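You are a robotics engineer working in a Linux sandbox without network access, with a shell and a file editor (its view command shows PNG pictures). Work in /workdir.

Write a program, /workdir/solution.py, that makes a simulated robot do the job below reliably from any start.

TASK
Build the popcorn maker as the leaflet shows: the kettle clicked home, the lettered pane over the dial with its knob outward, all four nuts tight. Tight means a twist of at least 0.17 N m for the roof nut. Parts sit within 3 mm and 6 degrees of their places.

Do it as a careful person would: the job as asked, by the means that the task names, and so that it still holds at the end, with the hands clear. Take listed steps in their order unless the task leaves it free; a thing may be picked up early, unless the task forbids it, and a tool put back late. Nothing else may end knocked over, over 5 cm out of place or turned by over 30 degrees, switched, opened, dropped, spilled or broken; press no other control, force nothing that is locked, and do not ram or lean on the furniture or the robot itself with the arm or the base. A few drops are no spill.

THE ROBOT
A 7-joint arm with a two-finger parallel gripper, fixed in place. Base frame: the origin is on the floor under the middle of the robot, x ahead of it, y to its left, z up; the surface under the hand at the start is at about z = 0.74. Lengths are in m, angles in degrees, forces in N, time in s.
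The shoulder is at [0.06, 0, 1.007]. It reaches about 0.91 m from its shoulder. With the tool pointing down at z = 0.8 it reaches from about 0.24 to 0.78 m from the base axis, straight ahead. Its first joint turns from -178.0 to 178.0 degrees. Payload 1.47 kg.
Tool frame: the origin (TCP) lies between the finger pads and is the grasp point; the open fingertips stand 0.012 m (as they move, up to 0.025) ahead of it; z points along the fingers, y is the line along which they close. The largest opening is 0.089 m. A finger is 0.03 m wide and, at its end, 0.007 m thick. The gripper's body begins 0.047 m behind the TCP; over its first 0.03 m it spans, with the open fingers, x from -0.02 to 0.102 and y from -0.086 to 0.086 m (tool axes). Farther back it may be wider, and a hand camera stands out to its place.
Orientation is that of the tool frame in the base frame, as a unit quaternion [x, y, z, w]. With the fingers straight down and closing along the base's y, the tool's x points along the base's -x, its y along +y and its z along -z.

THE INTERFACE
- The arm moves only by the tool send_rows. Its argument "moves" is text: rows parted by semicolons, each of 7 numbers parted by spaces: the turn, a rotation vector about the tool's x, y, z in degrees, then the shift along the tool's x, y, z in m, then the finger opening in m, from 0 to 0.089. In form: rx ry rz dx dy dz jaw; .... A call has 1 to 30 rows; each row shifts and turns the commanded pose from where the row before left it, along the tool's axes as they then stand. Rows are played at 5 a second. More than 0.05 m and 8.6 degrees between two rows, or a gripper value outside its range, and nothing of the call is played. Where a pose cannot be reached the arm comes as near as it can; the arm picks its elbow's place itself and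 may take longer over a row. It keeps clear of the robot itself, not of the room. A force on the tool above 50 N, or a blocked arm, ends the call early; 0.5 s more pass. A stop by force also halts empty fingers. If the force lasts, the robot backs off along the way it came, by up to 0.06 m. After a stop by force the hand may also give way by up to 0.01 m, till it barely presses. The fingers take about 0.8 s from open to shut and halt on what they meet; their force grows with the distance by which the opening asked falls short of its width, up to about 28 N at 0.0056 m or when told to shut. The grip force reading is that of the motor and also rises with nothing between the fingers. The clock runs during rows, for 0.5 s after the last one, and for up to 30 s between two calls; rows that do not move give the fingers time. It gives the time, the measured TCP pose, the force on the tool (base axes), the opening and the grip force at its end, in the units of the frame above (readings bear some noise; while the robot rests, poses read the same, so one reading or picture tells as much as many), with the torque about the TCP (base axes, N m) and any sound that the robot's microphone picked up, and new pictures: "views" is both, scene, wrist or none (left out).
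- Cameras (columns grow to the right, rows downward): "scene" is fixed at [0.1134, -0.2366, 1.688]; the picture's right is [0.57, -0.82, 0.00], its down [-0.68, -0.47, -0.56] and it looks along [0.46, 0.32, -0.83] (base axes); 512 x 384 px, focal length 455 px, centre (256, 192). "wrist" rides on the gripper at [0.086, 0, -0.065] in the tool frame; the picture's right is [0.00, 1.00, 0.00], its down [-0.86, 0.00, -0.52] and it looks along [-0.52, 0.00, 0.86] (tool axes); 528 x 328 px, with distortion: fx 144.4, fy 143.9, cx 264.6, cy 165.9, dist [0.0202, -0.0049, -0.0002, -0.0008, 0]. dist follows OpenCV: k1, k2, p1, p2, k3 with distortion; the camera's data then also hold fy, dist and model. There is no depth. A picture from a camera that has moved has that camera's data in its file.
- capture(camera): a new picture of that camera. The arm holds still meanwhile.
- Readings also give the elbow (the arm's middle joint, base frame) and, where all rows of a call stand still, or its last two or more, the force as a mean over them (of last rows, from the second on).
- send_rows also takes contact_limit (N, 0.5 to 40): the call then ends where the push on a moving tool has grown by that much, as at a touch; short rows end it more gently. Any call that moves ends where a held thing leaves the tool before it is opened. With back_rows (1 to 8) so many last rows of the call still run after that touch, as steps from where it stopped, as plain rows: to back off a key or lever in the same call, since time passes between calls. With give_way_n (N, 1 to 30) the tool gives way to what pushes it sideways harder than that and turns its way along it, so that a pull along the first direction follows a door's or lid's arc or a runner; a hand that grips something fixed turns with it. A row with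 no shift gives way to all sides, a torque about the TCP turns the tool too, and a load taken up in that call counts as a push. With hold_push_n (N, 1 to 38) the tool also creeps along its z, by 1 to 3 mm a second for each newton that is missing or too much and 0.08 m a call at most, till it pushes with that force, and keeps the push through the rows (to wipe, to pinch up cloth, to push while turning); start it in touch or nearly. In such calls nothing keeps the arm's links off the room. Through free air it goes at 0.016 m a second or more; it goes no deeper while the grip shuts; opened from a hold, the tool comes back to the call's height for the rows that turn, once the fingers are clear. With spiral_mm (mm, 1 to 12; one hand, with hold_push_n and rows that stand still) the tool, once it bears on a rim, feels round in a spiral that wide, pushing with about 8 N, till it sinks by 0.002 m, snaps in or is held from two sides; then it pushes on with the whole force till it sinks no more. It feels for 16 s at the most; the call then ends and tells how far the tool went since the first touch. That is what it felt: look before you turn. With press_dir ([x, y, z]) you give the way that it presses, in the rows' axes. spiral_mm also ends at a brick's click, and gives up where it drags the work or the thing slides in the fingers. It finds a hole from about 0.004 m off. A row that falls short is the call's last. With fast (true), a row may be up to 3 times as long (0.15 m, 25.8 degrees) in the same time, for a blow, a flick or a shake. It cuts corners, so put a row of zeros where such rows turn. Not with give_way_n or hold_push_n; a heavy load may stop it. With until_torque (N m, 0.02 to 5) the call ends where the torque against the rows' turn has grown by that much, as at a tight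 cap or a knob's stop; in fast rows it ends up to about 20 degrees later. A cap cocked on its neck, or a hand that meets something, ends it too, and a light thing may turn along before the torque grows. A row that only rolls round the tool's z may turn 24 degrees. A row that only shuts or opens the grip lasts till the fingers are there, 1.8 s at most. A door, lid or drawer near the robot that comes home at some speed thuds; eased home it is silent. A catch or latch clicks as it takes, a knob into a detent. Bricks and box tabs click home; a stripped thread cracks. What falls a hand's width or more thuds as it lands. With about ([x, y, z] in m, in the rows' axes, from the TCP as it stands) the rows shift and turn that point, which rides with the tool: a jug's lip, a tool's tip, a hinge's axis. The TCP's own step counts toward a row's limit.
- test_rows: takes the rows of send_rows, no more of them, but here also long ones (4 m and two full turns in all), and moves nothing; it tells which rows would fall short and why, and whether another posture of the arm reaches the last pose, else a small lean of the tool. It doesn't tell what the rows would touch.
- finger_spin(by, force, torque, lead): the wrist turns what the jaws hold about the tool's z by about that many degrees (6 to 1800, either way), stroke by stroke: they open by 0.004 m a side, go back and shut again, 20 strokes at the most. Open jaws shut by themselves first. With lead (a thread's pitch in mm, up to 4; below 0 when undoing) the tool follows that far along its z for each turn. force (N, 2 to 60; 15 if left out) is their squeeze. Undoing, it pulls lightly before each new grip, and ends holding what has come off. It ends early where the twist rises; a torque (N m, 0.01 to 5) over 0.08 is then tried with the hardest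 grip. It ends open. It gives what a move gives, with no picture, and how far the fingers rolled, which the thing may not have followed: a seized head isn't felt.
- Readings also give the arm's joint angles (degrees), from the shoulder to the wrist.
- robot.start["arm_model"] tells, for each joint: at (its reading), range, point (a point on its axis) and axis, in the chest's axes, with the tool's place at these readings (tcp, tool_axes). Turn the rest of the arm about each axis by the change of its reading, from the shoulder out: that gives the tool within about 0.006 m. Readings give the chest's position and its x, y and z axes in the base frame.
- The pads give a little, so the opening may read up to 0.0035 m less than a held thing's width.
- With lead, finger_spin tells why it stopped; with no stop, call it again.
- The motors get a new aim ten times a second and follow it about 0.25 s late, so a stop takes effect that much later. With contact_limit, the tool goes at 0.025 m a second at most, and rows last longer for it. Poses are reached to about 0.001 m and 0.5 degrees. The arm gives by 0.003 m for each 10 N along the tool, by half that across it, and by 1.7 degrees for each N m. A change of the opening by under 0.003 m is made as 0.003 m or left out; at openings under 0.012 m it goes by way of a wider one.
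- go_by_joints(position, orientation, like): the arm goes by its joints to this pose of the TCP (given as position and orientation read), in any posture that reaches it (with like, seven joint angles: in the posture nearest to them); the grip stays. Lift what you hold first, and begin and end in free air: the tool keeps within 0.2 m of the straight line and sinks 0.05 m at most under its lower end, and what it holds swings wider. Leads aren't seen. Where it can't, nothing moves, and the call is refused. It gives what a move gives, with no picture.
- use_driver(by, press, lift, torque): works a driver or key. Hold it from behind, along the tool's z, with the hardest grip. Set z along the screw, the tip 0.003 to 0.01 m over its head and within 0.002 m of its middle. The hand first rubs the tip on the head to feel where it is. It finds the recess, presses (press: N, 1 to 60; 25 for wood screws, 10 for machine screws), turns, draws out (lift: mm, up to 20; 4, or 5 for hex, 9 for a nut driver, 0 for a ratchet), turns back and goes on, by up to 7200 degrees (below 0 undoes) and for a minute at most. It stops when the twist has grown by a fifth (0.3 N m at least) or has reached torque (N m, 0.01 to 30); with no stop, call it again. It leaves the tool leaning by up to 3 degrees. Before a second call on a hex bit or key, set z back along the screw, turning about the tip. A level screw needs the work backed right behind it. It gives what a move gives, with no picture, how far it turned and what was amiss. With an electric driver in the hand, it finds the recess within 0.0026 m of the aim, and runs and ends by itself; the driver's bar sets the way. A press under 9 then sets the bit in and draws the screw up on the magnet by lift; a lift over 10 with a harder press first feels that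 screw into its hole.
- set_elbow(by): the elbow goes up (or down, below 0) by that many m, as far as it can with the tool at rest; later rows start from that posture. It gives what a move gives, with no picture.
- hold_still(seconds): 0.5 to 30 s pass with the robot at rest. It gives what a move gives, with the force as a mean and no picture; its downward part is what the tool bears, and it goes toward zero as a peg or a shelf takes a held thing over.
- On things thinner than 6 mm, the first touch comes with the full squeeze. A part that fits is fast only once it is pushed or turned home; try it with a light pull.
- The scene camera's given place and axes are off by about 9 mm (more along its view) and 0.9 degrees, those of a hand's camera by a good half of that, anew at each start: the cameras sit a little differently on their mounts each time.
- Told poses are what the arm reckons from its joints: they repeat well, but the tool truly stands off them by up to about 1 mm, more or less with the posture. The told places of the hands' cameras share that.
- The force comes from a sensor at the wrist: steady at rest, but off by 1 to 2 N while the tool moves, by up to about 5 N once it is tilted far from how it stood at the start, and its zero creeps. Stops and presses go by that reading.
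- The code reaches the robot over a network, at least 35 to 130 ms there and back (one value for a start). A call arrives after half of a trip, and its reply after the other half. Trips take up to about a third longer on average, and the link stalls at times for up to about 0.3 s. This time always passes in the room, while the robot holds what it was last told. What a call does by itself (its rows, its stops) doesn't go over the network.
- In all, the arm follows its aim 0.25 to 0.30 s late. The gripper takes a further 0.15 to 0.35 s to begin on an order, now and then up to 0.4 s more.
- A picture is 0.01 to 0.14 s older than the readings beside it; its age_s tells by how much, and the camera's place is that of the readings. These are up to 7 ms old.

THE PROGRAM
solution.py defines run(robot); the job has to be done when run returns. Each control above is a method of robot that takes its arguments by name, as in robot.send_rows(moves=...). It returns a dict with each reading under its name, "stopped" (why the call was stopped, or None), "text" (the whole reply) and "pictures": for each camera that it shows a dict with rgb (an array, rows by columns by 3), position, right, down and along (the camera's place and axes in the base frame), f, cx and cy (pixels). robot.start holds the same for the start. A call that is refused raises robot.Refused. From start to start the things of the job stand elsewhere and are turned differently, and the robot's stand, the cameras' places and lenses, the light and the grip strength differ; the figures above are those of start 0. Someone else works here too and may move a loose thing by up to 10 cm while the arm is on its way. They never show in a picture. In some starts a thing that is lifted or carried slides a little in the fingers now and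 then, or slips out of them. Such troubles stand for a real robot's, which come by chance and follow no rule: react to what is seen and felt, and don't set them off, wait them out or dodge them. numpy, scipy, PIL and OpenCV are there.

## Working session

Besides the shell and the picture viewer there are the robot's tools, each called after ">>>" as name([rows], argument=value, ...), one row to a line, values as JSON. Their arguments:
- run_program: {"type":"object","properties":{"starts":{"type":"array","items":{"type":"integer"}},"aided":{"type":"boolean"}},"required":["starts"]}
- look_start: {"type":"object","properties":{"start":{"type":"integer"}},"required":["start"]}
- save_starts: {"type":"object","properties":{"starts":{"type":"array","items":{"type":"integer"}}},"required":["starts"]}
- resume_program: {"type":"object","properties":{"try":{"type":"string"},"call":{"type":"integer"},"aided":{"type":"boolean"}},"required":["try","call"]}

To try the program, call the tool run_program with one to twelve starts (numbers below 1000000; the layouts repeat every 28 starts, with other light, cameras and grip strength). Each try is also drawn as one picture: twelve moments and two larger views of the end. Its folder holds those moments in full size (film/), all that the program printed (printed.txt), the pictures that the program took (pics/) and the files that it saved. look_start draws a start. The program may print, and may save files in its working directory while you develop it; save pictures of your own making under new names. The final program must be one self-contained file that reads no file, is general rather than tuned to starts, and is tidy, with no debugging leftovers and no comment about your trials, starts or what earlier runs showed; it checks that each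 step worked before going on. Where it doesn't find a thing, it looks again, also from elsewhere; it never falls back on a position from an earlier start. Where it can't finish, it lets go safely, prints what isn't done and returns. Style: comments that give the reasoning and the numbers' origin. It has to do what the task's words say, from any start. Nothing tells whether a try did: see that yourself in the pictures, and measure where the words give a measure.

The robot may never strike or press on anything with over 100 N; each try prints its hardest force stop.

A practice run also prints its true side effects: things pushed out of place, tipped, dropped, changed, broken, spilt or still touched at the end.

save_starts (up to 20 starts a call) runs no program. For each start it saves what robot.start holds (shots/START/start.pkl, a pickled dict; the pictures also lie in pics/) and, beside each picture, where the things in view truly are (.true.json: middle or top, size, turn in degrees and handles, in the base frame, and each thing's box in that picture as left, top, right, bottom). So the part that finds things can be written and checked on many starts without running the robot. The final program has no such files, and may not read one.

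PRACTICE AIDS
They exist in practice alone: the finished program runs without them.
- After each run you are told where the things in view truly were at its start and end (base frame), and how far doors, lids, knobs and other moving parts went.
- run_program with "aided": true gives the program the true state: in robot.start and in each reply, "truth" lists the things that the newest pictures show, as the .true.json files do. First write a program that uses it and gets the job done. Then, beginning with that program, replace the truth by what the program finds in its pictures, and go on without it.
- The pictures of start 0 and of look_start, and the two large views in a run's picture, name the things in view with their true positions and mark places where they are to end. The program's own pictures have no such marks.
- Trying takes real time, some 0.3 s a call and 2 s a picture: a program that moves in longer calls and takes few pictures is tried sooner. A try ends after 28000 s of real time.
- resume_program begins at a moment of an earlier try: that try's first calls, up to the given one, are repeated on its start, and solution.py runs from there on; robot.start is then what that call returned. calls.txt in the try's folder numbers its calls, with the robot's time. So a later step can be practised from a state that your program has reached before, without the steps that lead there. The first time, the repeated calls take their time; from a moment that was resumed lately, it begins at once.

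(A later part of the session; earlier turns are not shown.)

```bash
cd /workdir && cat dev/p8_job.py
```

```text
# ---------------------------------------------------------------------------- the job

RODS = [quarter((ROD, ROD, 0)) for quarter in QUARTERS]

# The leaflet's steps, each with its seats in the base's frame, whose x axis points to the
# dial. The heights are those at which the parts rest when they are home.
STEPS = [(CATCHER, [Pose()]),
         (KETTLE, [Pose(0.028 * Z)]),
         (STIRRER, [Pose(0.040 * Z)]),
         (LID, [Pose(0.070 * Z)]),
         (POST, [Pose(rod - 0.004 * Z) for rod in RODS]),
         (PANE, [upright(ROD * level(side), side - 90) for side in (90, 180, 270)]),
         (HATCH, [upright(ROD * X, -90)]),
         (ROOF, [Pose(POST_TOP * Z)]),
         (NUT, [Pose(rod + 0.125 * Z) for rod in RODS])]

# Places to try for a pane, along and across its slot, which takes it from about 1 mm off.
SEARCH = 0.001 * np.array([(0, 0), (1.2, 0), (-1.2, 0), (0, 1), (0, -1), (1.2, 1), (-1.2, -1),
                           (1.2, -1), (-1.2, 1), (2.5, 0), (-2.5, 0), (0, 2), (0, -2)])


def beside(site, points):
    """How far points lie from the maker when it stands at `site`."""
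    return np.abs(site.inverse()(points)[..., :2]).max(-1) - BASE.radius


class Job(Bench):
    """Builds the parts in, one after another."""

    def free_spots(self, part, site):
        """A few flat places within easy reach that have room for the hand round them."""
        spots = flat_grid((0.38, -0.45), (0.62, 0.45), 0.02).reshape(-1, 3)
        spots = spots[(np.abs(self.floor.beyond(spots)) > part.sort.radius + 0.012)
                      & (np.abs(np.hypot(*spots.T[:2]) - 0.52) < 0.1)
                      & (np.abs(spots[:, 1] - self.floor.pose.p[1]) < self.floor.HALF[1])
                      & (beside(site, spots) > 0.11)]
        taken = self.obstacles(but=part)
        room = np.array([flat_distance(taken, spot).min() for spot in spots]) - part.sort.radius
        cost = flat_distance(spots, part.middle()) - 5 * np.minimum(room, 0.08)
        chosen = []
        for spot in spots[np.argsort(cost)]:
            if all(flat_distance(spot, other) > 0.06 for other in chosen):
                chosen.append(spot)
        return chosen[:8]

    def lying_goals(self, part, spots):
        """Ways to lay a part on its side so that it can then be stood up."""
        sort, others, goals = part.sort, self.obstacles(but=part), []
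        ways = itertools.product(spots, (-120, -90, 90, 120), sort.righting)
        for spot, way, grip in ways:
            axes = turn((heading_of(spot) + way + 90) * Z)
            pose = self.floor.rest(sort, spot, axes @ turn(90 * X))
            if (flat_distance(others, spot).min() > sort.height / 2 + 0.015
                    and self.drawback(pose @ grip.tool, grip.width + 0.016, others, 0.05) < 4):
                goals.append(pose if part.pose.tilt < 150
                             else self.floor.rest(sort, spot, axes @ turn(105 * X)))
        return goals

    def shift(self, part, site):
        """Stands a part on a free flat spot, or else lays it there turned. False if it cannot."""
        sort, spots = part.sort, self.free_spots(part, site)
        if part.pose.tilt > 150:  # it is round, so we are free to choose its yaw
            others = self.obstacles(but=part)
            part.pose = min((part.pose @ upright((0, 0, 0), yaw) for yaw in ROUND),
                            key=lambda pose: self.drawback(pose @ TIPPING_GRIP.tool, 0.041, others, 0.05))
        standing = [self.floor.rest(sort, spot, turn(yaw * Z)) for spot in spots for yaw in ROUND]
        options, ends = [standing], [part.pose]
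        if part.pose.tilt > 30:
            options.append(self.lying_goals(part, spots))
            if sort is POST:  # its two ends are alike
                ends.append(part.pose @ Pose(sort.height * Z, turn(180 * X)))
        for goals, pose in itertools.product(options, ends):
            part.pose = pose
            choice = self.plan(part, goals, sort.all_grips, 0.02)
            if choice:
                self.pick(part, choice[0])
                self.set_down(choice[1])
                self.release()
                return True
        return False

    def rake(self, part):
        """Pushes a part that the hand cannot get at to where it can, with a post as a rake."""
        arm, sort, post = self.arm, part.sort, self.seek(POST)
        others, beyond = self.obstacles(but=part), self.floor.beyond
        for way, heading in itertools.product((0.06, 0.10, 0.14, 0.18), ROUND):
            ahead = level(heading)
            track = part.middle() + np.outer(spread(-sort.radius - 0.022, way), ahead)
            there = part.pose + way * ahead
            # Nothing may be in the way, and the part cannot be pushed up onto the mat.
            if (min(flat_distance(others, spot).min() for spot in track) < sort.radius + 0.01
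                    or beyond(part.middle()) > max(0, beyond(track[-1]) + 0.003)
                    or min(self.drawback(there @ grip.tool, grip.width + 0.016, others, 0.05)
                           for grip in sort.all_grips) > 2):
                continue
            starts = [self.floor.rest(POST, track[0], turn((heading + yaw) * Z)) for yaw in SQUARE]
            grip, start = self.plan(post, starts, POST.grips, 0.02) or (None, None)
            if grip and self.drawback(start @ grip.tool + way * ahead, 0.024, others, 0.02) < 9:
                self.pick(post, grip)
                self.set_down(start)
                arm.go(arm.aim + (self.floor.height(track, 0.012).max() - start.p[2] + 0.003) * Z)
                arm.push(arm.aim + (way + 0.012) * ahead, step=0.005, contact_limit=4)
                arm.go(arm.aim + -0.005 * ahead)
                part.pose = there
                return self.put_away()
        raise Failed(f"the hand cannot get at the {sort.name}")

    def site(self, parts=()):
        """Where to build: so near that the hand can stand upright over every rod."""
        def spare(pose):
            axes = hand_axes(heading_of(pose.p))
            return min(wrist_state(Pose(pose(rod + 0.17 * Z), axes))[0] for rod in RODS)

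        base = self.base
        inward = -level(heading_of(base.pose.p - SHOULDER))
        front, way = max(base.points(), key=lambda point: point @ inward), 0.0
        # The base stays on the mat, well within 0.05 m of where it stood, and short of `parts`.
        while (spare(base.pose + way * inward) < 0.05 and way + self.drawn < 0.039
               and self.floor.beyond(front + way * inward) < -0.008
               and not any(self.in_the_way(part, base.pose + way * inward) for part in parts)):
            way += 0.004
        log('draw', way, spare(base.pose), spare(base.pose + way * inward))  #dev
        return base.pose + (way if way > 0.01 else 0) * inward

    def in_the_way(self, part, site):
        now, then = (beside(pose, part.points()).min() for pose in (self.base.pose, site))
        return then < min(0.012, now - 0.001)

    def prepare(self):
        """Clears the site, and slides the base there by its pedestal."""
        arm, base, site = self.arm, self.base, self.site()
        for part in self.parts[1:]:
            # Nuts come last, when the maker stands tall. Beside it the hand then needs 0.07 m,
            # and more for a nut that lies, which only a close look tells.
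            gap = beside(site, part.middle())
            if not (self.in_the_way(part, site) or part.sort in SMALL and gap < 0.105):
                continue
            if not self.inspect(part):
                self.lost = True
                raise Failed(f"the {part.sort.name} is no longer where it was")
            if self.in_the_way(part, site) or part.sort is NUT and (gap < 0.07 or part.pose.tilt > 4):
                self.shift(part, site)
        goal = self.site(self.parts[1:])
        way = goal.p - base.pose.p
        if not way.any():
            return
        choice = self.plan(base, [goal], BASE.grips, 0.02)
        if choice is None:
            raise Failed("the hand cannot get at the base")
        self.approach(base, choice[0])
        self.close_on(base, choice[0])
        self.drawn += np.linalg.norm(way)
        # Aiming a little higher takes weight off its feet, so that it slides and does not tip.
        arm.push(arm.aim + 0.005 * Z)
        arm.push(arm.aim + way, step=0.005)
        arm.push(arm.aim + -0.005 * Z)
        self.release()
        base.pose = goal
        self.measure_base(self.close_looks(base))

    def fetch(self, sort, vacant):
        """Picks up a part so that it can go into a vacant seat. Gives its pose in that seat."""
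        seats = [seat @ upright((0, 0, 0), yaw) for seat in vacant for yaw in sort.yaws]
        passed = []  # parts that the hand cannot get at, perhaps until a neighbour is gone
        for _ in range(6):
            part = self.seek(sort, passed)
            goals = [self.base.pose @ each for each in seats]
            # How a tipped part sits in the fingers is too uncertain for fitting it.
            steady = sort in PANES or part.pose.tilt < 4
            choice = steady and self.plan(part, goals, sort.grips, sort.stroke)
            if choice:
                self.pick(part, choice[0])
                return seats[goals.index(choice[1])]
            if sort not in PANES and self.shift(part, self.base.pose):
                continue
            if len(passed) + 1 < len(vacant):
                passed.append(part)
            elif sort is not POST and self.wanted(POST):
                self.rake(part)
            else:
                break
        raise Failed(f"the {sort.name} cannot be taken so that it fits")

    def line_up(self, seat):
        """Holds the part over the mouth of its seat, by a fresh look at both."""
        sort = self.held.sort
        hover = (sort.stroke + sort.slide) * Z
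        self.travel(within_reach(self.base.pose @ seat @ self.hold.inverse() + hover), rest=1)
        _DEV['tag'] = 'hover ' + sort.name  #dev
        view = self.watch_held()
        if sort is not ROOF:  # the roof hides the deck
            self.measure_base([view], 0.0005)
        tool = self.base.pose @ seat @ self.hold.inverse()
        if self.drawback(tool, self.grip.width + 0.004, self.obstacles(), sort.stroke) == np.inf:
            raise Failed(f"the {sort.name} has slid too far in the fingers")
        self.arm.go(within_reach(tool + hover))

    def enter(self, goal):
        """Brings the held part from above into the mouth of its seat, or onto its rim."""
        arm, stroke = self.arm, self.held.sort.stroke
        tool = goal @ self.hold.inverse() + stroke * Z
        if arm.push(tool + 0.004 * Z, step=0.004, contact_limit=3):
            arm.settle(tool + 0.004 * Z, point=self.hold.p, tries=4)
            return arm.push(arm.aim + -0.009 * Z, step=0.0015, contact_limit=2)
        return False

    def gauge(self, goal):
        """Feels how a pane has slid and turned in the fingers, by touching it on two rods."""
        arm, edge, clear = self.arm, [], self.held.sort.slide * Z
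        for end in (-1, 1):
            tool = goal @ Pose((0.018 * end, 0, ROD_TOP)) @ self.hold.inverse()
            arm.go(within_reach(tool + clear))
            if all(arm.push(tool + z * Z, step=0.0015, contact_limit=2) for z in (0.015, -0.010)):
                raise Failed(f"the {self.held.sort.name} misses the rods")
            edge.append((arm.tool @ self.hold).inverse()(goal((ROD * end, 0, ROD_TOP))))
            arm.go(arm.aim + 0.005 * Z, within_reach(tool + clear))
        (x, _, z), rise_of_middle = edge[1] - edge[0], np.mean(edge, 0)[2]
        swing = np.array([0, 0, 0, 0, -np.degrees(np.arctan(z / x)), 0])
        log('  gauge', round(rise_of_middle * 1e3, 1), round(swing[4], 2))  #dev
        self.hold = moved(self.hold @ Pose(rise_of_middle * Z), swing,
                          Pose(self.grip.pads, self.hold.R))

    def enter_slot(self, goal, mouth):
        """Finds the slot for the held pane, `mouth` above its goal, by touching lightly.

        Pressing and feeling round would not do: a push on one corner turns it in the fingers.
        """
        arm, up = self.arm, goal.R[:, 2]
        for along, across in SEARCH:
            arm.go(arm.aim + 0.003 * up)
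            arm.settle(goal @ Pose((along, across, mouth + 0.003)) @ self.hold.inverse(),
                       point=self.hold.p, tries=4)
            arm.push(arm.aim + -0.011 * up, step=0.001, contact_limit=2)
            if self.above(goal) < mouth - 0.0025:
                log('  entered', along, across)  #dev
                return True
        return False

    def wiggle(self):
        """Presses lightly and turns the part to and fro, for its corners to find their way."""
        tool, axis = self.arm.aim, Pose((self.arm.aim @ self.hold).p)
        poses = [moved(tool, np.array([0, 0, 0, 0, 0, yaw]), axis)
                 for yaw in (1, 2, 3, 2, 1, 0, -1, -2, -3, -2, -1, 0)]
        self.arm.play(poses, hold_push_n=3, press_dir=(-tool.R[2]).tolist())

    def lower(self, goal):
        """Pushes the held part down, gently, feeling round if it sticks. True if it seems home."""
        arm, sort = self.arm, self.held.sort
        # A long part that stops a little short may only have slid, and cannot fall from there.
        slack = sort.slide if sort.stroke > 0.1 else 0.0025
        remedies = [lambda: self.feel(3, spiral=3), self.wiggle, lambda: self.feel(3, spiral=5)]
        for _ in range(12):
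            left = self.above(goal)
            log('  above', round(left * 1e3, 1), 'side', np.round(((arm.tool @ self.hold).p - goal.p)[:2] * 1e3, 1))  #dev
            arm.push(arm.aim + -(left + 0.003) * Z, step=0.004 if left > 0.02 else 0.002,
                     contact_limit=5)
            stuck = self.above(goal) > left - 0.002
            if stuck and self.above(goal) > slack:
                self.watch_held()
            if self.above(goal) < (slack if stuck else 0.0025):
                log('  home', round(self.above(goal) * 1e3, 1), 'side', np.round(((arm.tool @ self.hold).p - goal.p)[:2] * 1e3, 1))  #dev
                return True
            if stuck:
                if sort in PANES or not remedies:
                    break
                remedies.pop(0)()
        return False

    def insert(self, goal):
        """Takes the held part from above its seat down into it. True if it seems home."""
        sort = self.held.sort
        if sort in PANES:
            self.gauge(goal)
            self.arm.go(goal @ self.hold.inverse() + (ROD_TOP + 0.005) * Z)
            self.arm.push(self.arm.aim + -0.010 * Z, contact_limit=2)
            return self.enter_slot(goal, POST_TOP) and self.lower(goal)
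        entered = self.enter(goal)
        if sort is NUT:
            return self.screw_down(goal)
        if not entered and self.above(goal) > max(0.0025, sort.stroke - 0.006):
            self.feel(3, spiral=3)
        return self.lower(goal)

    def lift_out(self, goal):
        rest = self.held.sort.stroke + 0.015 - self.above(goal)
        if rest > 0 and not self.arm.push(self.arm.aim + rest * Z, step=0.004, contact_limit=10):
            raise Failed(f"the {self.held.sort.name} is stuck")

    def excess(self, part):
        """How far a part stands above where it is thought to be, felt with the shut fingers."""
        # On the pin in the kettle, on the catcher's wall, and else on top. One fingertip does
        # it, so that nothing wedges between the two; at a post their edge passes by the rod.
        spots = {KETTLE: 0.036 * Z, CATCHER: self.grip.spot + 0.008 * Z}
        felt = self.touch(part.pose(spots.get(part.sort, part.sort.height * Z)),
                          0.021 * X if part.sort is POST else 0.0035 * Y)
        if felt is None:
            self.lost = True
            raise Failed(f"the {part.sort.name} is not in its place")
        return felt

    def click(self):
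        """Presses the kettle, which the shut fingers touch, until it is heard to snap home."""
        for force in (24, 32):  # its catch takes about 20 N
            if "snap" not in self.arm.sounds:
                self.feel(force)
        return "snap" in self.arm.sounds

    def screw_down(self, goal):
        """Spins the held nut, which rests on its rod, until it is tight."""
        arm = self.arm
        log('  nut rests', round(self.above(goal) * 1e3, 1))  #dev
        # On its thread a nut rests 0.005 m above its seat; higher, it is on the rod's end.
        if self.above(goal) > 0.0065:
            self.feel(3, spiral=3)
            log('  nut rests', round(self.above(goal) * 1e3, 1))  #dev
        if not 0.002 < self.above(goal) < 0.0073:
            return False
        arm.loaded = False  # the fingers let go between strokes
        # It takes about six turns, and a call ends after two and a half. The pitch is 1 mm.
        # The twist asked is half as much again as the 0.17 N m needed.
        for _ in range(5):
            arm.call("finger_spin", by=1440, lead=1.0, torque=0.25, force=15)
            if arm.stopped:
                break
        if "torque asked" not in str(arm.stopped):
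            self.unscrew()
        return True

    def unscrew(self):
        """Takes off a nut that has not taken the thread, or has seized on its way."""
        arm = self.arm
        for _ in range(4):
            arm.loaded = False
            arm.call("finger_spin", by=-1440, lead=-1.0, torque=0.5, force=15)
            # The call ends with the fingers open, unless they hold what has come off.
            arm.loaded = 0.001 < arm.gap < self.grip.width + 0.002
            if arm.loaded:
                break
        raise Failed("a nut does not screw down")

    def build_in(self, sort, vacant):
        """Puts one part into one of the vacant seats, and strikes that off the list."""
        seat = self.fetch(sort, vacant)
        part, arm, inside = self.held, self.arm, False
        for _ in range(3):
            if not inside:
                self.line_up(seat)
            goal = self.base.pose @ seat
            arm.sounds.clear()
            if not (self.lower(goal) if inside else self.insert(goal)):
                self.lift_out(goal)
                inside = False
                continue
            self.release()
            part.pose = goal + (part.pose(self.grip.spot) - goal(self.grip.spot)) * (1, 1, 0)
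            excess = self.excess(part)
            home = excess < 0.004 and self.click() if sort is KETTLE else excess < 0.002
            arm.go(arm.aim + 0.02 * Z, step=0.01)
            if home:
                part.pose, part.built = goal, True
                vacant.remove(min(vacant, key=lambda each: flat_distance(each.p, seat.p)))
                return
            part.pose = part.pose + excess * Z
            arm.grip(self.grip.width + 0.006)
            self.close_on(part, self.grip)
            inside = sort.stroke > 0.1
            if sort is NUT:
                self.unscrew()
            elif inside:
                self.wiggle()
            else:
                self.lift_out(goal)
        raise Failed(f"the {sort.name} does not go home")

    def put_away(self):
        """Sets the held part down where it is safe: a pane in a rack, others on a free spot."""
        arm, part = self.arm, self.held
        arm.push(self.above_all(arm.aim), step=0.005, contact_limit=10)
        self.watch_held()
        if part.sort in PANES:
            full = [each.rack for each in self.parts
                    if each.sort in PANES and not each.built and each is not part]
            racks = [each for each in self.parts if each.sort is RACK and each not in full]
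            # Leaning toward the robot, as the slot allows, it comes within reach more easily.
            goals = [rack.pose @ quarter @ Pose(R=turn(lean * X))
                     for rack in racks for quarter in QUARTERS[::2] for lean in (0, -4, 4)]
        else:
            goals = [self.floor.rest(part.sort, spot, turn(yaw * Z))
                     for spot in self.free_spots(part, self.base.pose) for yaw in ROUND]
        others = self.obstacles()
        goal = min(goals, key=lambda goal: self.drawback(goal @ self.hold.inverse(),
                                                         self.grip.width + 0.006, others, 0.03))
        if part.sort not in PANES:
            self.set_down(goal)
            return self.release()
        self.travel(goal @ self.hold.inverse() + (RACK.height + part.sort.slide) * Z)
        if not self.enter_slot(goal, RACK.height):
            raise Failed(f"the {part.sort.name} does not go into a rack")
        arm.push(goal @ self.hold.inverse(), contact_limit=3)
        self.release()
        part.rack = racks[goals.index(goal) // 6]

    def let_go(self):
        """Frees the hand and takes it up clear."""
        arm = self.arm
        if self.held and self.held is not self.base and arm.loaded and arm.gap > 0.001:
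            try:
                self.put_away()
            except Failed:
                # Whatever is below, it is better set on that than dropped.
                arm.loaded, self.lost = False, True
                arm.push(arm.aim.at_height(TABLE + 0.03), step=0.005, contact_limit=3)
        self.held, arm.loaded = None, False
        arm.grip(min(OPEN, arm.gap + 0.008))
        arm.push(arm.aim + 0.03 * Z, step=0.005, contact_limit=10)
        self.withdraw()

    def attempt(self, step, *arguments):
        """Tries a step a few times, looking afresh after each mishap."""
        for again in range(5):
            try:
                if again:
                    self.let_go()
                if self.lost or again > 1:
                    self.survey()
                step(*arguments)
                return True
            except (Failed, self.arm.robot.Refused) as mishap:
                print(f"Mishap: {mishap}.")
                log('MISHAP', mishap)  #dev
        return False


def run(robot):
    job = Job(robot)
    left = [(sort, list(seats)) for sort, seats in STEPS]
    left = job.restore(left)  #dev
    if job.attempt(job.prepare):
        job.checkpoint(left)  #dev
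        while left and job.attempt(job.build_in, *left[0]):
            left = [(sort, vacant) for sort, vacant in left if vacant]
            job.checkpoint(left)  #dev
    try:
        job.let_go()
    except (Failed, robot.Refused) as mishap:
        print(f"The hand may not be clear: {mishap}.")
    if left:
        print("Not built in: " + ", ".join(f"{len(seats)} {sort.name}" for sort, seats in left) + ".")
    else:
        print("The popcorn maker is built.")
#<dev
import pickle as _pk, glob as _gl, traceback as _tb
_SORTS = {s.name: s for s in (BASE, CATCHER, KETTLE, STIRRER, LID, POST, RACK, PANE, HATCH, ROOF, NUT)}
def _checkpoint(s, left):
    k = 17 - sum(len(v) for _, v in left); log('=== done', k, left and left[0][0].name); P = lambda p: (p.p, p.R)
    _pk.dump(dict(k=k, left=[(q.name, [P(x) for x in v]) for q, v in left], t=s.arm.reply['time'], tcp=s.arm.tool.p, mount=s.mount, aim=P(s.arm.aim), jaw=s.arm.jaw, call=_DEV['call'], floor=P(s.floor.pose), leaflet=s.leaflet, surveys=s.surveys,
        parts=[(p.sort.name, P(p.pose), p.built, s.parts.index(p.rack) if hasattr(p, 'rack') and p.rack in s.parts else None) for p in s.parts]), open(f"ck_{k:02d}_c{_DEV['call']}.pkl", 'wb'))
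def _restore(s, left):
    if s.arm.reply['time'] < 1: return left
    for f in sorted(_gl.glob('/workdir/runs/*/ck_*.pkl'))[::-1]:
        d = _pk.load(open(f, 'rb'))
        if 'floor' in d and abs(d['t'] - s.arm.reply['time']) < 0.3 and np.allclose(d['tcp'], s.arm.tool.p, atol=3e-4):
            s.mount, s.arm.aim, s.arm.jaw, _DEV['call'], s.leaflet, s.surveys, s.drawn = d['mount'], Pose(*d['aim']), d['jaw'], d['call'], d['leaflet'], d['surveys'], 1
            s.lost = False; s.floor = Floor.__new__(Floor); s.floor.pose = Pose(*d['floor'])
            s.parts = [Part(_SORTS[n], Pose(*p)) for n, p, _, _ in d['parts']]
            for part, (_, _, built, rack) in zip(s.parts, d['parts']):
                part.built = built
                if rack is not None: part.rack = s.parts[rack]
            s.base = s.parts[0]; return [(_SORTS[n], [Pose(*x) for x in v]) for n, v in d['left']]
    raise Exception('no checkpoint')
Job.checkpoint, Job.restore, _run = _checkpoint, _restore, run
def run(robot):
    try: _run(robot)
    except Exception: log(_tb.format_exc()); print(_tb.format_exc()[-200:])
#>dev
```

```bash
cd /workdir && cat dev/p6_hand.py
```

```text
# ---------------------------------------------------------------------------- handling

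def clearance(tool, gap, points):
    """The distance from the hand to the nearest of some points."""
    local = tool.inverse()(points)
    local = local[(np.abs(local - (0.02, 0, -0.12)) < (0.11, 0.12, 0.18)).all(1)]
    if len(local) == 0:
        return 0.03
    boxes = hand_boxes(gap)
    outside = np.maximum(boxes[:, None, 0] - local, local - boxes[:, None, 1]).clip(0)
    return np.sqrt((outside ** 2).sum(2).min())


@functools.lru_cache
def hand_points(gap):
    return np.vstack([corners(box) for box in hand_boxes(gap)])


def outskirts(tool):
    """Points as far out to the sides as the open hand and the wrist's joints reach."""
    return np.vstack([tool(hand_points(OPEN)), tool(-0.247 * Z) + np.outer((-0.09, 0.09), Y)])


def within_reach(tool):
    """The pose, drawn in toward the robot or pushed out from it as far as the arm needs."""
    outward = level(heading_of(tool.p - SHOULDER))
    while wrist_state(tool)[0] < 0.012 and np.hypot(*tool.p[:2]) > 0.4:
        tool = tool + -0.004 * outward
    return tool


def viewpoint(camera, heading, lean):
    axes = hand_axes(heading, lean)
    return within_reach(Pose(camera - axes @ CAMERA.p, axes))


def rise(tool):
    """The way out from a grip: as near to straight up as the fingers' faces allow."""
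    return unit(Z - tool.R[2, 1] * tool.R[:, 1])


class Hand:
    """Moves among the parts, picks them up, carries them and sets them down."""

    def __init__(self, robot):
        self.arm = Arm(robot)
        self.mount = np.zeros(6)  # the camera's shift and turn from where it is said to be
        self.floor = None
        self.leaflet = np.zeros((0, 3))
        self.parts = []
        self.lost = True          # whether a survey is due
        self.misses = []          # tool poses at which a grip went wrong
        self.held = None          # the part in the fingers,
        self.hold = None          # its pose in the tool frame,
        self.grip = None          # the way it was taken,
        self.sighted = None       # and where the camera sees it, which is off by a little

    def snap(self):
        _DEV['call'] += 1; _DEV['pic'] += 1  #dev
        reply = self.arm.robot.capture(camera="wrist")
        view = View(reply["pictures"]["wrist"], self.arm.tool.p, self.arm.gap, self.mount)
        #<dev
        view.number = _DEV['pic']; view.truth = reply.get('truth')
        with open('pics.txt', 'a') as f: f.write(_json.dumps({'n': _DEV['pic'], 'tcp': self.arm.tool.p.tolist(), 'gap': self.arm.gap, 'mount': self.mount.tolist(), 'held': self.held and self.held.sort.name, 'hold': self.held and [self.hold.p.tolist(), self.hold.R.tolist()], 'truth': view.truth, 'tag': _DEV.get('tag')}) + '\n')
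        #>dev
        return view

    def obstacles(self, but=None):
        parts = [part for part in self.parts if part not in (but, self.held)]
        return np.vstack([self.leaflet] + [part.points() for part in parts]
                         + [part.pose(part.sort.fringe) for part in parts if part.built])

    def above_all(self, tool):
        """The pose raised until the hand and its load clear everything that stands."""
        bottom = tool(hand_points(self.arm.jaw))[:, 2].min()
        if self.held:
            sort = self.held.sort
            bottom = min(bottom, (tool @ self.hold)(sort.body)[:, 2].min() - sort.slide + 0.01)
        roofed = any(part.sort is ROOF and part.built for part in self.parts)
        skyline = MAT + DECK + ROD_TOP + (0.030 if roofed else 0)
        return tool + max(0, skyline + 0.015 - bottom) * Z

    def kept_in(self, tool):
        return tool + self.floor.leeway(outskirts(tool)) if self.floor else tool

    def climb(self, tool):
        heights = spread(tool.p[2], self.above_all(tool).p[2], 0.04)
        return [within_reach(tool.at_height(z)) for z in heights[1:]]

    def travel(self, target, rest=0):
        """Goes up, across and down to a pose."""
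        up, down = [self.arm.aim] + self.climb(self.arm.aim), self.climb(target)[::-1] + [target]
        # A turn of the hand can swing its load lower than it hangs at either end.
        across = [within_reach(self.kept_in(self.above_all(tool)))
                  for tool in between(up[-1], down[0], 0.045)]
        self.arm.go(*up[1:], *across[:-1], *down, rest=rest)

    def withdraw(self):
        """Rises over everything."""
        self.arm.go(self.arm.aim, *self.climb(self.arm.aim))
        # The elbow drifts aside over many moves, and would take the wrist to its stops.
        if abs(self.arm.reply["joint angles"][2]) > 45:
            log('  elbow', self.arm.reply['joint angles'])  #dev
            self.start_afresh()

    def start_afresh(self):
        """Unwinds the arm. Going by joints may sink the tool by 0.05 m, so it rises first."""
        safe = self.above_all(self.arm.aim + -0.05 * Z) + 0.05 * Z
        if safe.p[2] > self.arm.aim.p[2] + 0.001:
            self.arm.play(between(self.arm.aim, self.above_all(self.arm.aim), 0.04))
            self.arm.play(between(self.arm.aim, within_reach(safe), 0.04))
        self.arm.untwist(Pose((0.46, 0.2, max(1.04, safe.p[2])), hand_axes(0, 10)))

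    def look(self, camera, heading=0.0, lean=0.0):
        """A picture with the camera at a place, or as much higher as it takes to be clear."""
        tool, obstacles = self.kept_in(viewpoint(camera, heading, lean)), self.obstacles()
        while clearance(tool, OPEN, obstacles) < 0.015 and tool.p[2] < 1.1:
            tool = within_reach(tool + 0.01 * Z)
        self.travel(tool, rest=1)
        return self.snap()

    def look_at(self, points, camera):
        """A picture from a place, with the hand turned so that it shows the points well."""
        def cost(choice):
            tool = self.kept_in(viewpoint(camera, *choice))
            lens = tool @ CAMERA
            x, y, z = lens.inverse()(points).T
            # The part of the picture that is sharp and lies above the fingers.
            inside = (np.abs(x) < 1.3 * z) & (-0.9 * z < y) & (y < 0.12 * z)
            return (10 * (not reachable(tool)) - 5 * inside.mean() + choice[1] / 60
                    + 30 * flat_distance(lens.p, camera) + np.abs(x / z).mean() / 2
                    + abs(wrap(choice[0] - self.arm.aim.yaw)) / 360)

        azimuth = heading_of(camera - SHOULDER)
        choices = itertools.product(azimuth + np.arange(-120, 121, 30), (0, 15, 30))
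        return self.look(camera, *min(choices, key=cost))

    def drawback(self, tool, gap, points, stroke):
        """A cost for working at a tool pose and up to `stroke` above it; infinite if we cannot."""
        top = tool + stroke * Z
        if tool.tilt < 120 or not (reachable(tool) and reachable(top)):
            return np.inf
        if self.floor.leeway(outskirts(tool)).any():
            return np.inf
        hand = tool(hand_points(gap))
        room = clearance(tool, gap, points)
        if room < 0.001 or (hand[:, 2] - self.floor.height(hand, 0.002)).min() < 0.0004:
            return np.inf
        spare, bend, roll = wrist_state(top)
        return ((max(0, 0.012 - room) / 0.005) ** 2 + (max(0, 0.04 - spare) / 0.02) ** 2
                + (roll / 110) ** 4 + max(0, 30 - bend) / 15 + (180 - tool.tilt) / 24)

    def plan(self, part, goals, grips, stroke):
        """The best grip and goal: reachable and clear both where the part is and where it goes."""
        others, known = self.obstacles(but=part), {}
        best, choice = np.inf, None
        for grip in grips:
            tool = part.pose @ grip.tool
            first = self.drawback(tool, min(OPEN, grip.width + 0.016), others, 0.05)
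            # Pads that close on a slope would push the part away along the table.
            first += (tool.R[2, 1] / 0.15) ** 2 if abs(tool.R[2, 1]) < 0.35 else np.inf
            first += 4 * sum(np.linalg.norm(miss.p - tool.p) < 0.015
                             and np.linalg.norm(rotvec(miss.R @ tool.R.T)) < 40
                             for miss in self.misses)
            for goal in goals if first < best else []:
                there = goal @ grip.tool
                key = np.round(np.append(there.p * 1000, there.R * 100)).astype(int).tobytes()
                if key not in known:
                    known[key] = self.drawback(there, grip.width + 0.004, others, stroke + 0.02)
                if first + known[key] < best:
                    best, choice = first + known[key], (grip, goal)
        log('plan', part.sort.name, part.pose, round(best, 2), choice and (part.pose @ choice[0].tool, choice[1] @ choice[0].tool))  #dev
        return choice

    def close_on(self, part, grip):
        """From just above a grip, goes down and shuts the fingers."""
        arm, tool = self.arm, part.pose @ grip.tool
        arm.go(tool + 0.04 * rise(tool))
        if not arm.push(tool, step=0.005, contact_limit=4):
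            raise Failed(f"the fingers met something on their way to the {part.sort.name}")
        arm.settle(tool, 0.0005, tries=3)
        arm.grip(0)
        # The pads give, so the opening reads a little under the width.
        if not -0.004 < arm.gap - grip.width < 0.002 or arm.gap < 0.001:
            raise Failed(f"the fingers missed the {part.sort.name}")
        hold = arm.tool.inverse() @ part.pose
        # The fingers have drawn the part to the middle between them, and square to their faces.
        closing = hold.R @ grip.tool.R[:, 1]
        if part.sort.yaws is ROUND or part.sort is ROOF:
            closing = unit(Y - hold.R[1, 2] * hold.R[:, 2])
        axes = turn(np.degrees(np.cross(closing, Y))) @ hold.R
        self.hold = Pose(hold(grip.spot) * (1, 0, 1) - axes @ grip.spot, axes)
        self.held, self.grip, arm.loaded = part, grip, True
        _DEV['tag'] = 'gripped ' + part.sort.name  #dev
        if part.sort not in PANES:
            self.sighted, _ = self.fit_held(self.snap(), self.hold)

    def approach(self, part, grip):
        """Goes to just above a grip, and looks whether the part is still there."""
        self.arm.jaw = min(OPEN, grip.width + 0.016)
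        tool = part.pose @ grip.tool
        self.travel(tool + 0.045 * rise(tool), rest=1)
        if part.sort not in PANES:  # from there a pane shows only its edge
            _DEV['tag'] = 'pregrasp ' + part.sort.name  #dev
            view = self.snap()
            pose, _ = fit_pose([view], part.sort.outline, part.pose, (0.001, 0.001, 0, 0, 0, 1))
            seen = resemblance([view], part.sort, pose)
            log('  pregrasp', part.sort.name, round(seen, 2), np.round((pose.p - part.pose.p) * 1e3, 1)); dbg('pre', view, placed(part.sort.outline(pose.inverse()(view.camera.p)), pose))  #dev
            if seen < 0.25:
                self.lost = True
                raise Failed(f"the {part.sort.name} is no longer where it was")
            part.pose = pose

    def pick(self, part, grip):
        self.misses.append(part.pose @ grip.tool)
        self.approach(part, grip)
        self.close_on(part, grip)
        self.misses.pop()
        self.arm.go(self.arm.aim + 0.03 * Z, step=0.007)

    def fit_held(self, view, hold):
        """The held part's pose in the tool frame; it can only slide or swing between the pads."""
        sort, pads = self.held.sort, view.tool @ Pose(self.grip.pads)
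        pose, _ = fit_pose([view], sort.outline, view.tool @ hold,
                           (0.001, 0.0003, 0.002, 0.3, 2, 0.5), about=pads)
        return view.tool.inverse() @ pose, resemblance([view], sort, pose)

    def watch_held(self):
        """Takes a picture, and follows the held part if it has slid in the fingers."""
        view, sort = self.snap(), self.held.sort
        #<dev
        tr = ''
        if view.truth:
            c = (view.tool @ self.hold)(sort.middle); t = min(view.truth, key=lambda t: np.linalg.norm(c - t['centre']))
            tr = f"TRUE {np.round((t['centre'] - c) * 1e3, 1)} tilt {t['tilt']} vs {(view.tool @ self.hold).tilt:.0f}"
        if sort in PANES: log('  held', sort.name, tr)
        #>dev
        if sort in PANES:  # the camera sees it edge on, which tells nothing
            return view
        pads = Pose(self.grip.pads)
        drops = np.outer(np.arange(-0.004, 0.021, 0.001), -Z)
        guesses = []
        for swing in range(-20, 21, 2):
            pose = view.tool @ moved(self.sighted, np.array([0, 0, 0, 0, swing, 0]), pads)
            scores = likeness([view], sort.outline, pose, drops)
            guesses.append((scores.max(), view.tool.inverse() @ (pose + drops[scores.argmax()])))
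        seen, score = self.fit_held(view, max(guesses, key=lambda guess: guess[0])[1])
        still = resemblance([view], sort, view.tool @ self.sighted)
        change = seen @ self.sighted.inverse()
        slid = score > still + 0.12
        #<dev
        log('  held', sort.name, 'like', round(still, 2), round(score, 2), 'SLID' if slid else '', 'd', np.round(view.tool.R @ ((change @ self.hold)(sort.middle) - self.hold(sort.middle)) * 1e3, 1), round(rotvec(change.R)[1], 1), tr)
        dbg('held', view, placed(sort.outline((view.tool @ seen).inverse()(view.camera.p)), view.tool @ seen))
        #>dev
        if slid:
            self.hold, self.sighted = change @ self.hold, seen
        for piece in sort.pieces:
            view.hide((view.tool @ self.hold)(piece))
        return view

    def above(self, goal):
        """How far the held part still stands above its goal."""
        return (self.arm.tool @ self.hold).p[2] - goal.p[2]

    def feel(self, force, spiral=None):
        """Presses straight down, if need be feeling round for a hole."""
        options = {"spiral_mm": spiral} if spiral else {}
        self.arm.play([self.arm.aim] * 3, hold_push_n=force,
                      press_dir=(-self.arm.aim.R[2]).tolist(), **options)
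        if not self.arm.stopped:
            # The robot's aim now lies deeper than the tool, by what the arm gives.
            self.arm.aim = self.arm.aim + -force / 1500 * Z

    def release(self):
        arm = self.arm
        self.held.pose = arm.tool @ self.hold
        self.held, arm.loaded = None, False
        arm.grip(self.grip.width + 0.006)
        arm.go(arm.aim + 0.03 * rise(arm.aim), step=0.01)

    def set_down(self, goal):
        """Carries the held part to a goal, and lowers it there until it touches."""
        self.travel(goal @ self.hold.inverse() + 0.025 * Z, rest=1)
        self.watch_held()
        self.arm.go(goal @ self.hold.inverse() + 0.015 * Z)
        self.arm.push(self.arm.aim + -0.025 * Z, step=0.003, contact_limit=3)

    def touch(self, point, aside):
        """Shuts the fingers and feels how far something stands above a point; None if nothing.

        The hand stands `aside`, in its own axes.
        """
        arm = self.arm
        axes = hand_axes(arm.aim.yaw)
        tool = Pose(point + axes @ aside + tip_length(0) * Z, axes)
        arm.go(arm.aim + max(0, tool.p[2] + 0.02 - arm.aim.p[2]) * Z)
        arm.grip(0)
        arm.go(tool.at_height(arm.aim.p[2]), rest=1)
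        if arm.push(tool + -0.005 * Z, step=0.003, contact_limit=2):
            return None
        log('  touch', round((arm.tool.p[2] - tool.p[2]) * 1e3, 1))  #dev
        return arm.tool.p[2] - tool.p[2]
```

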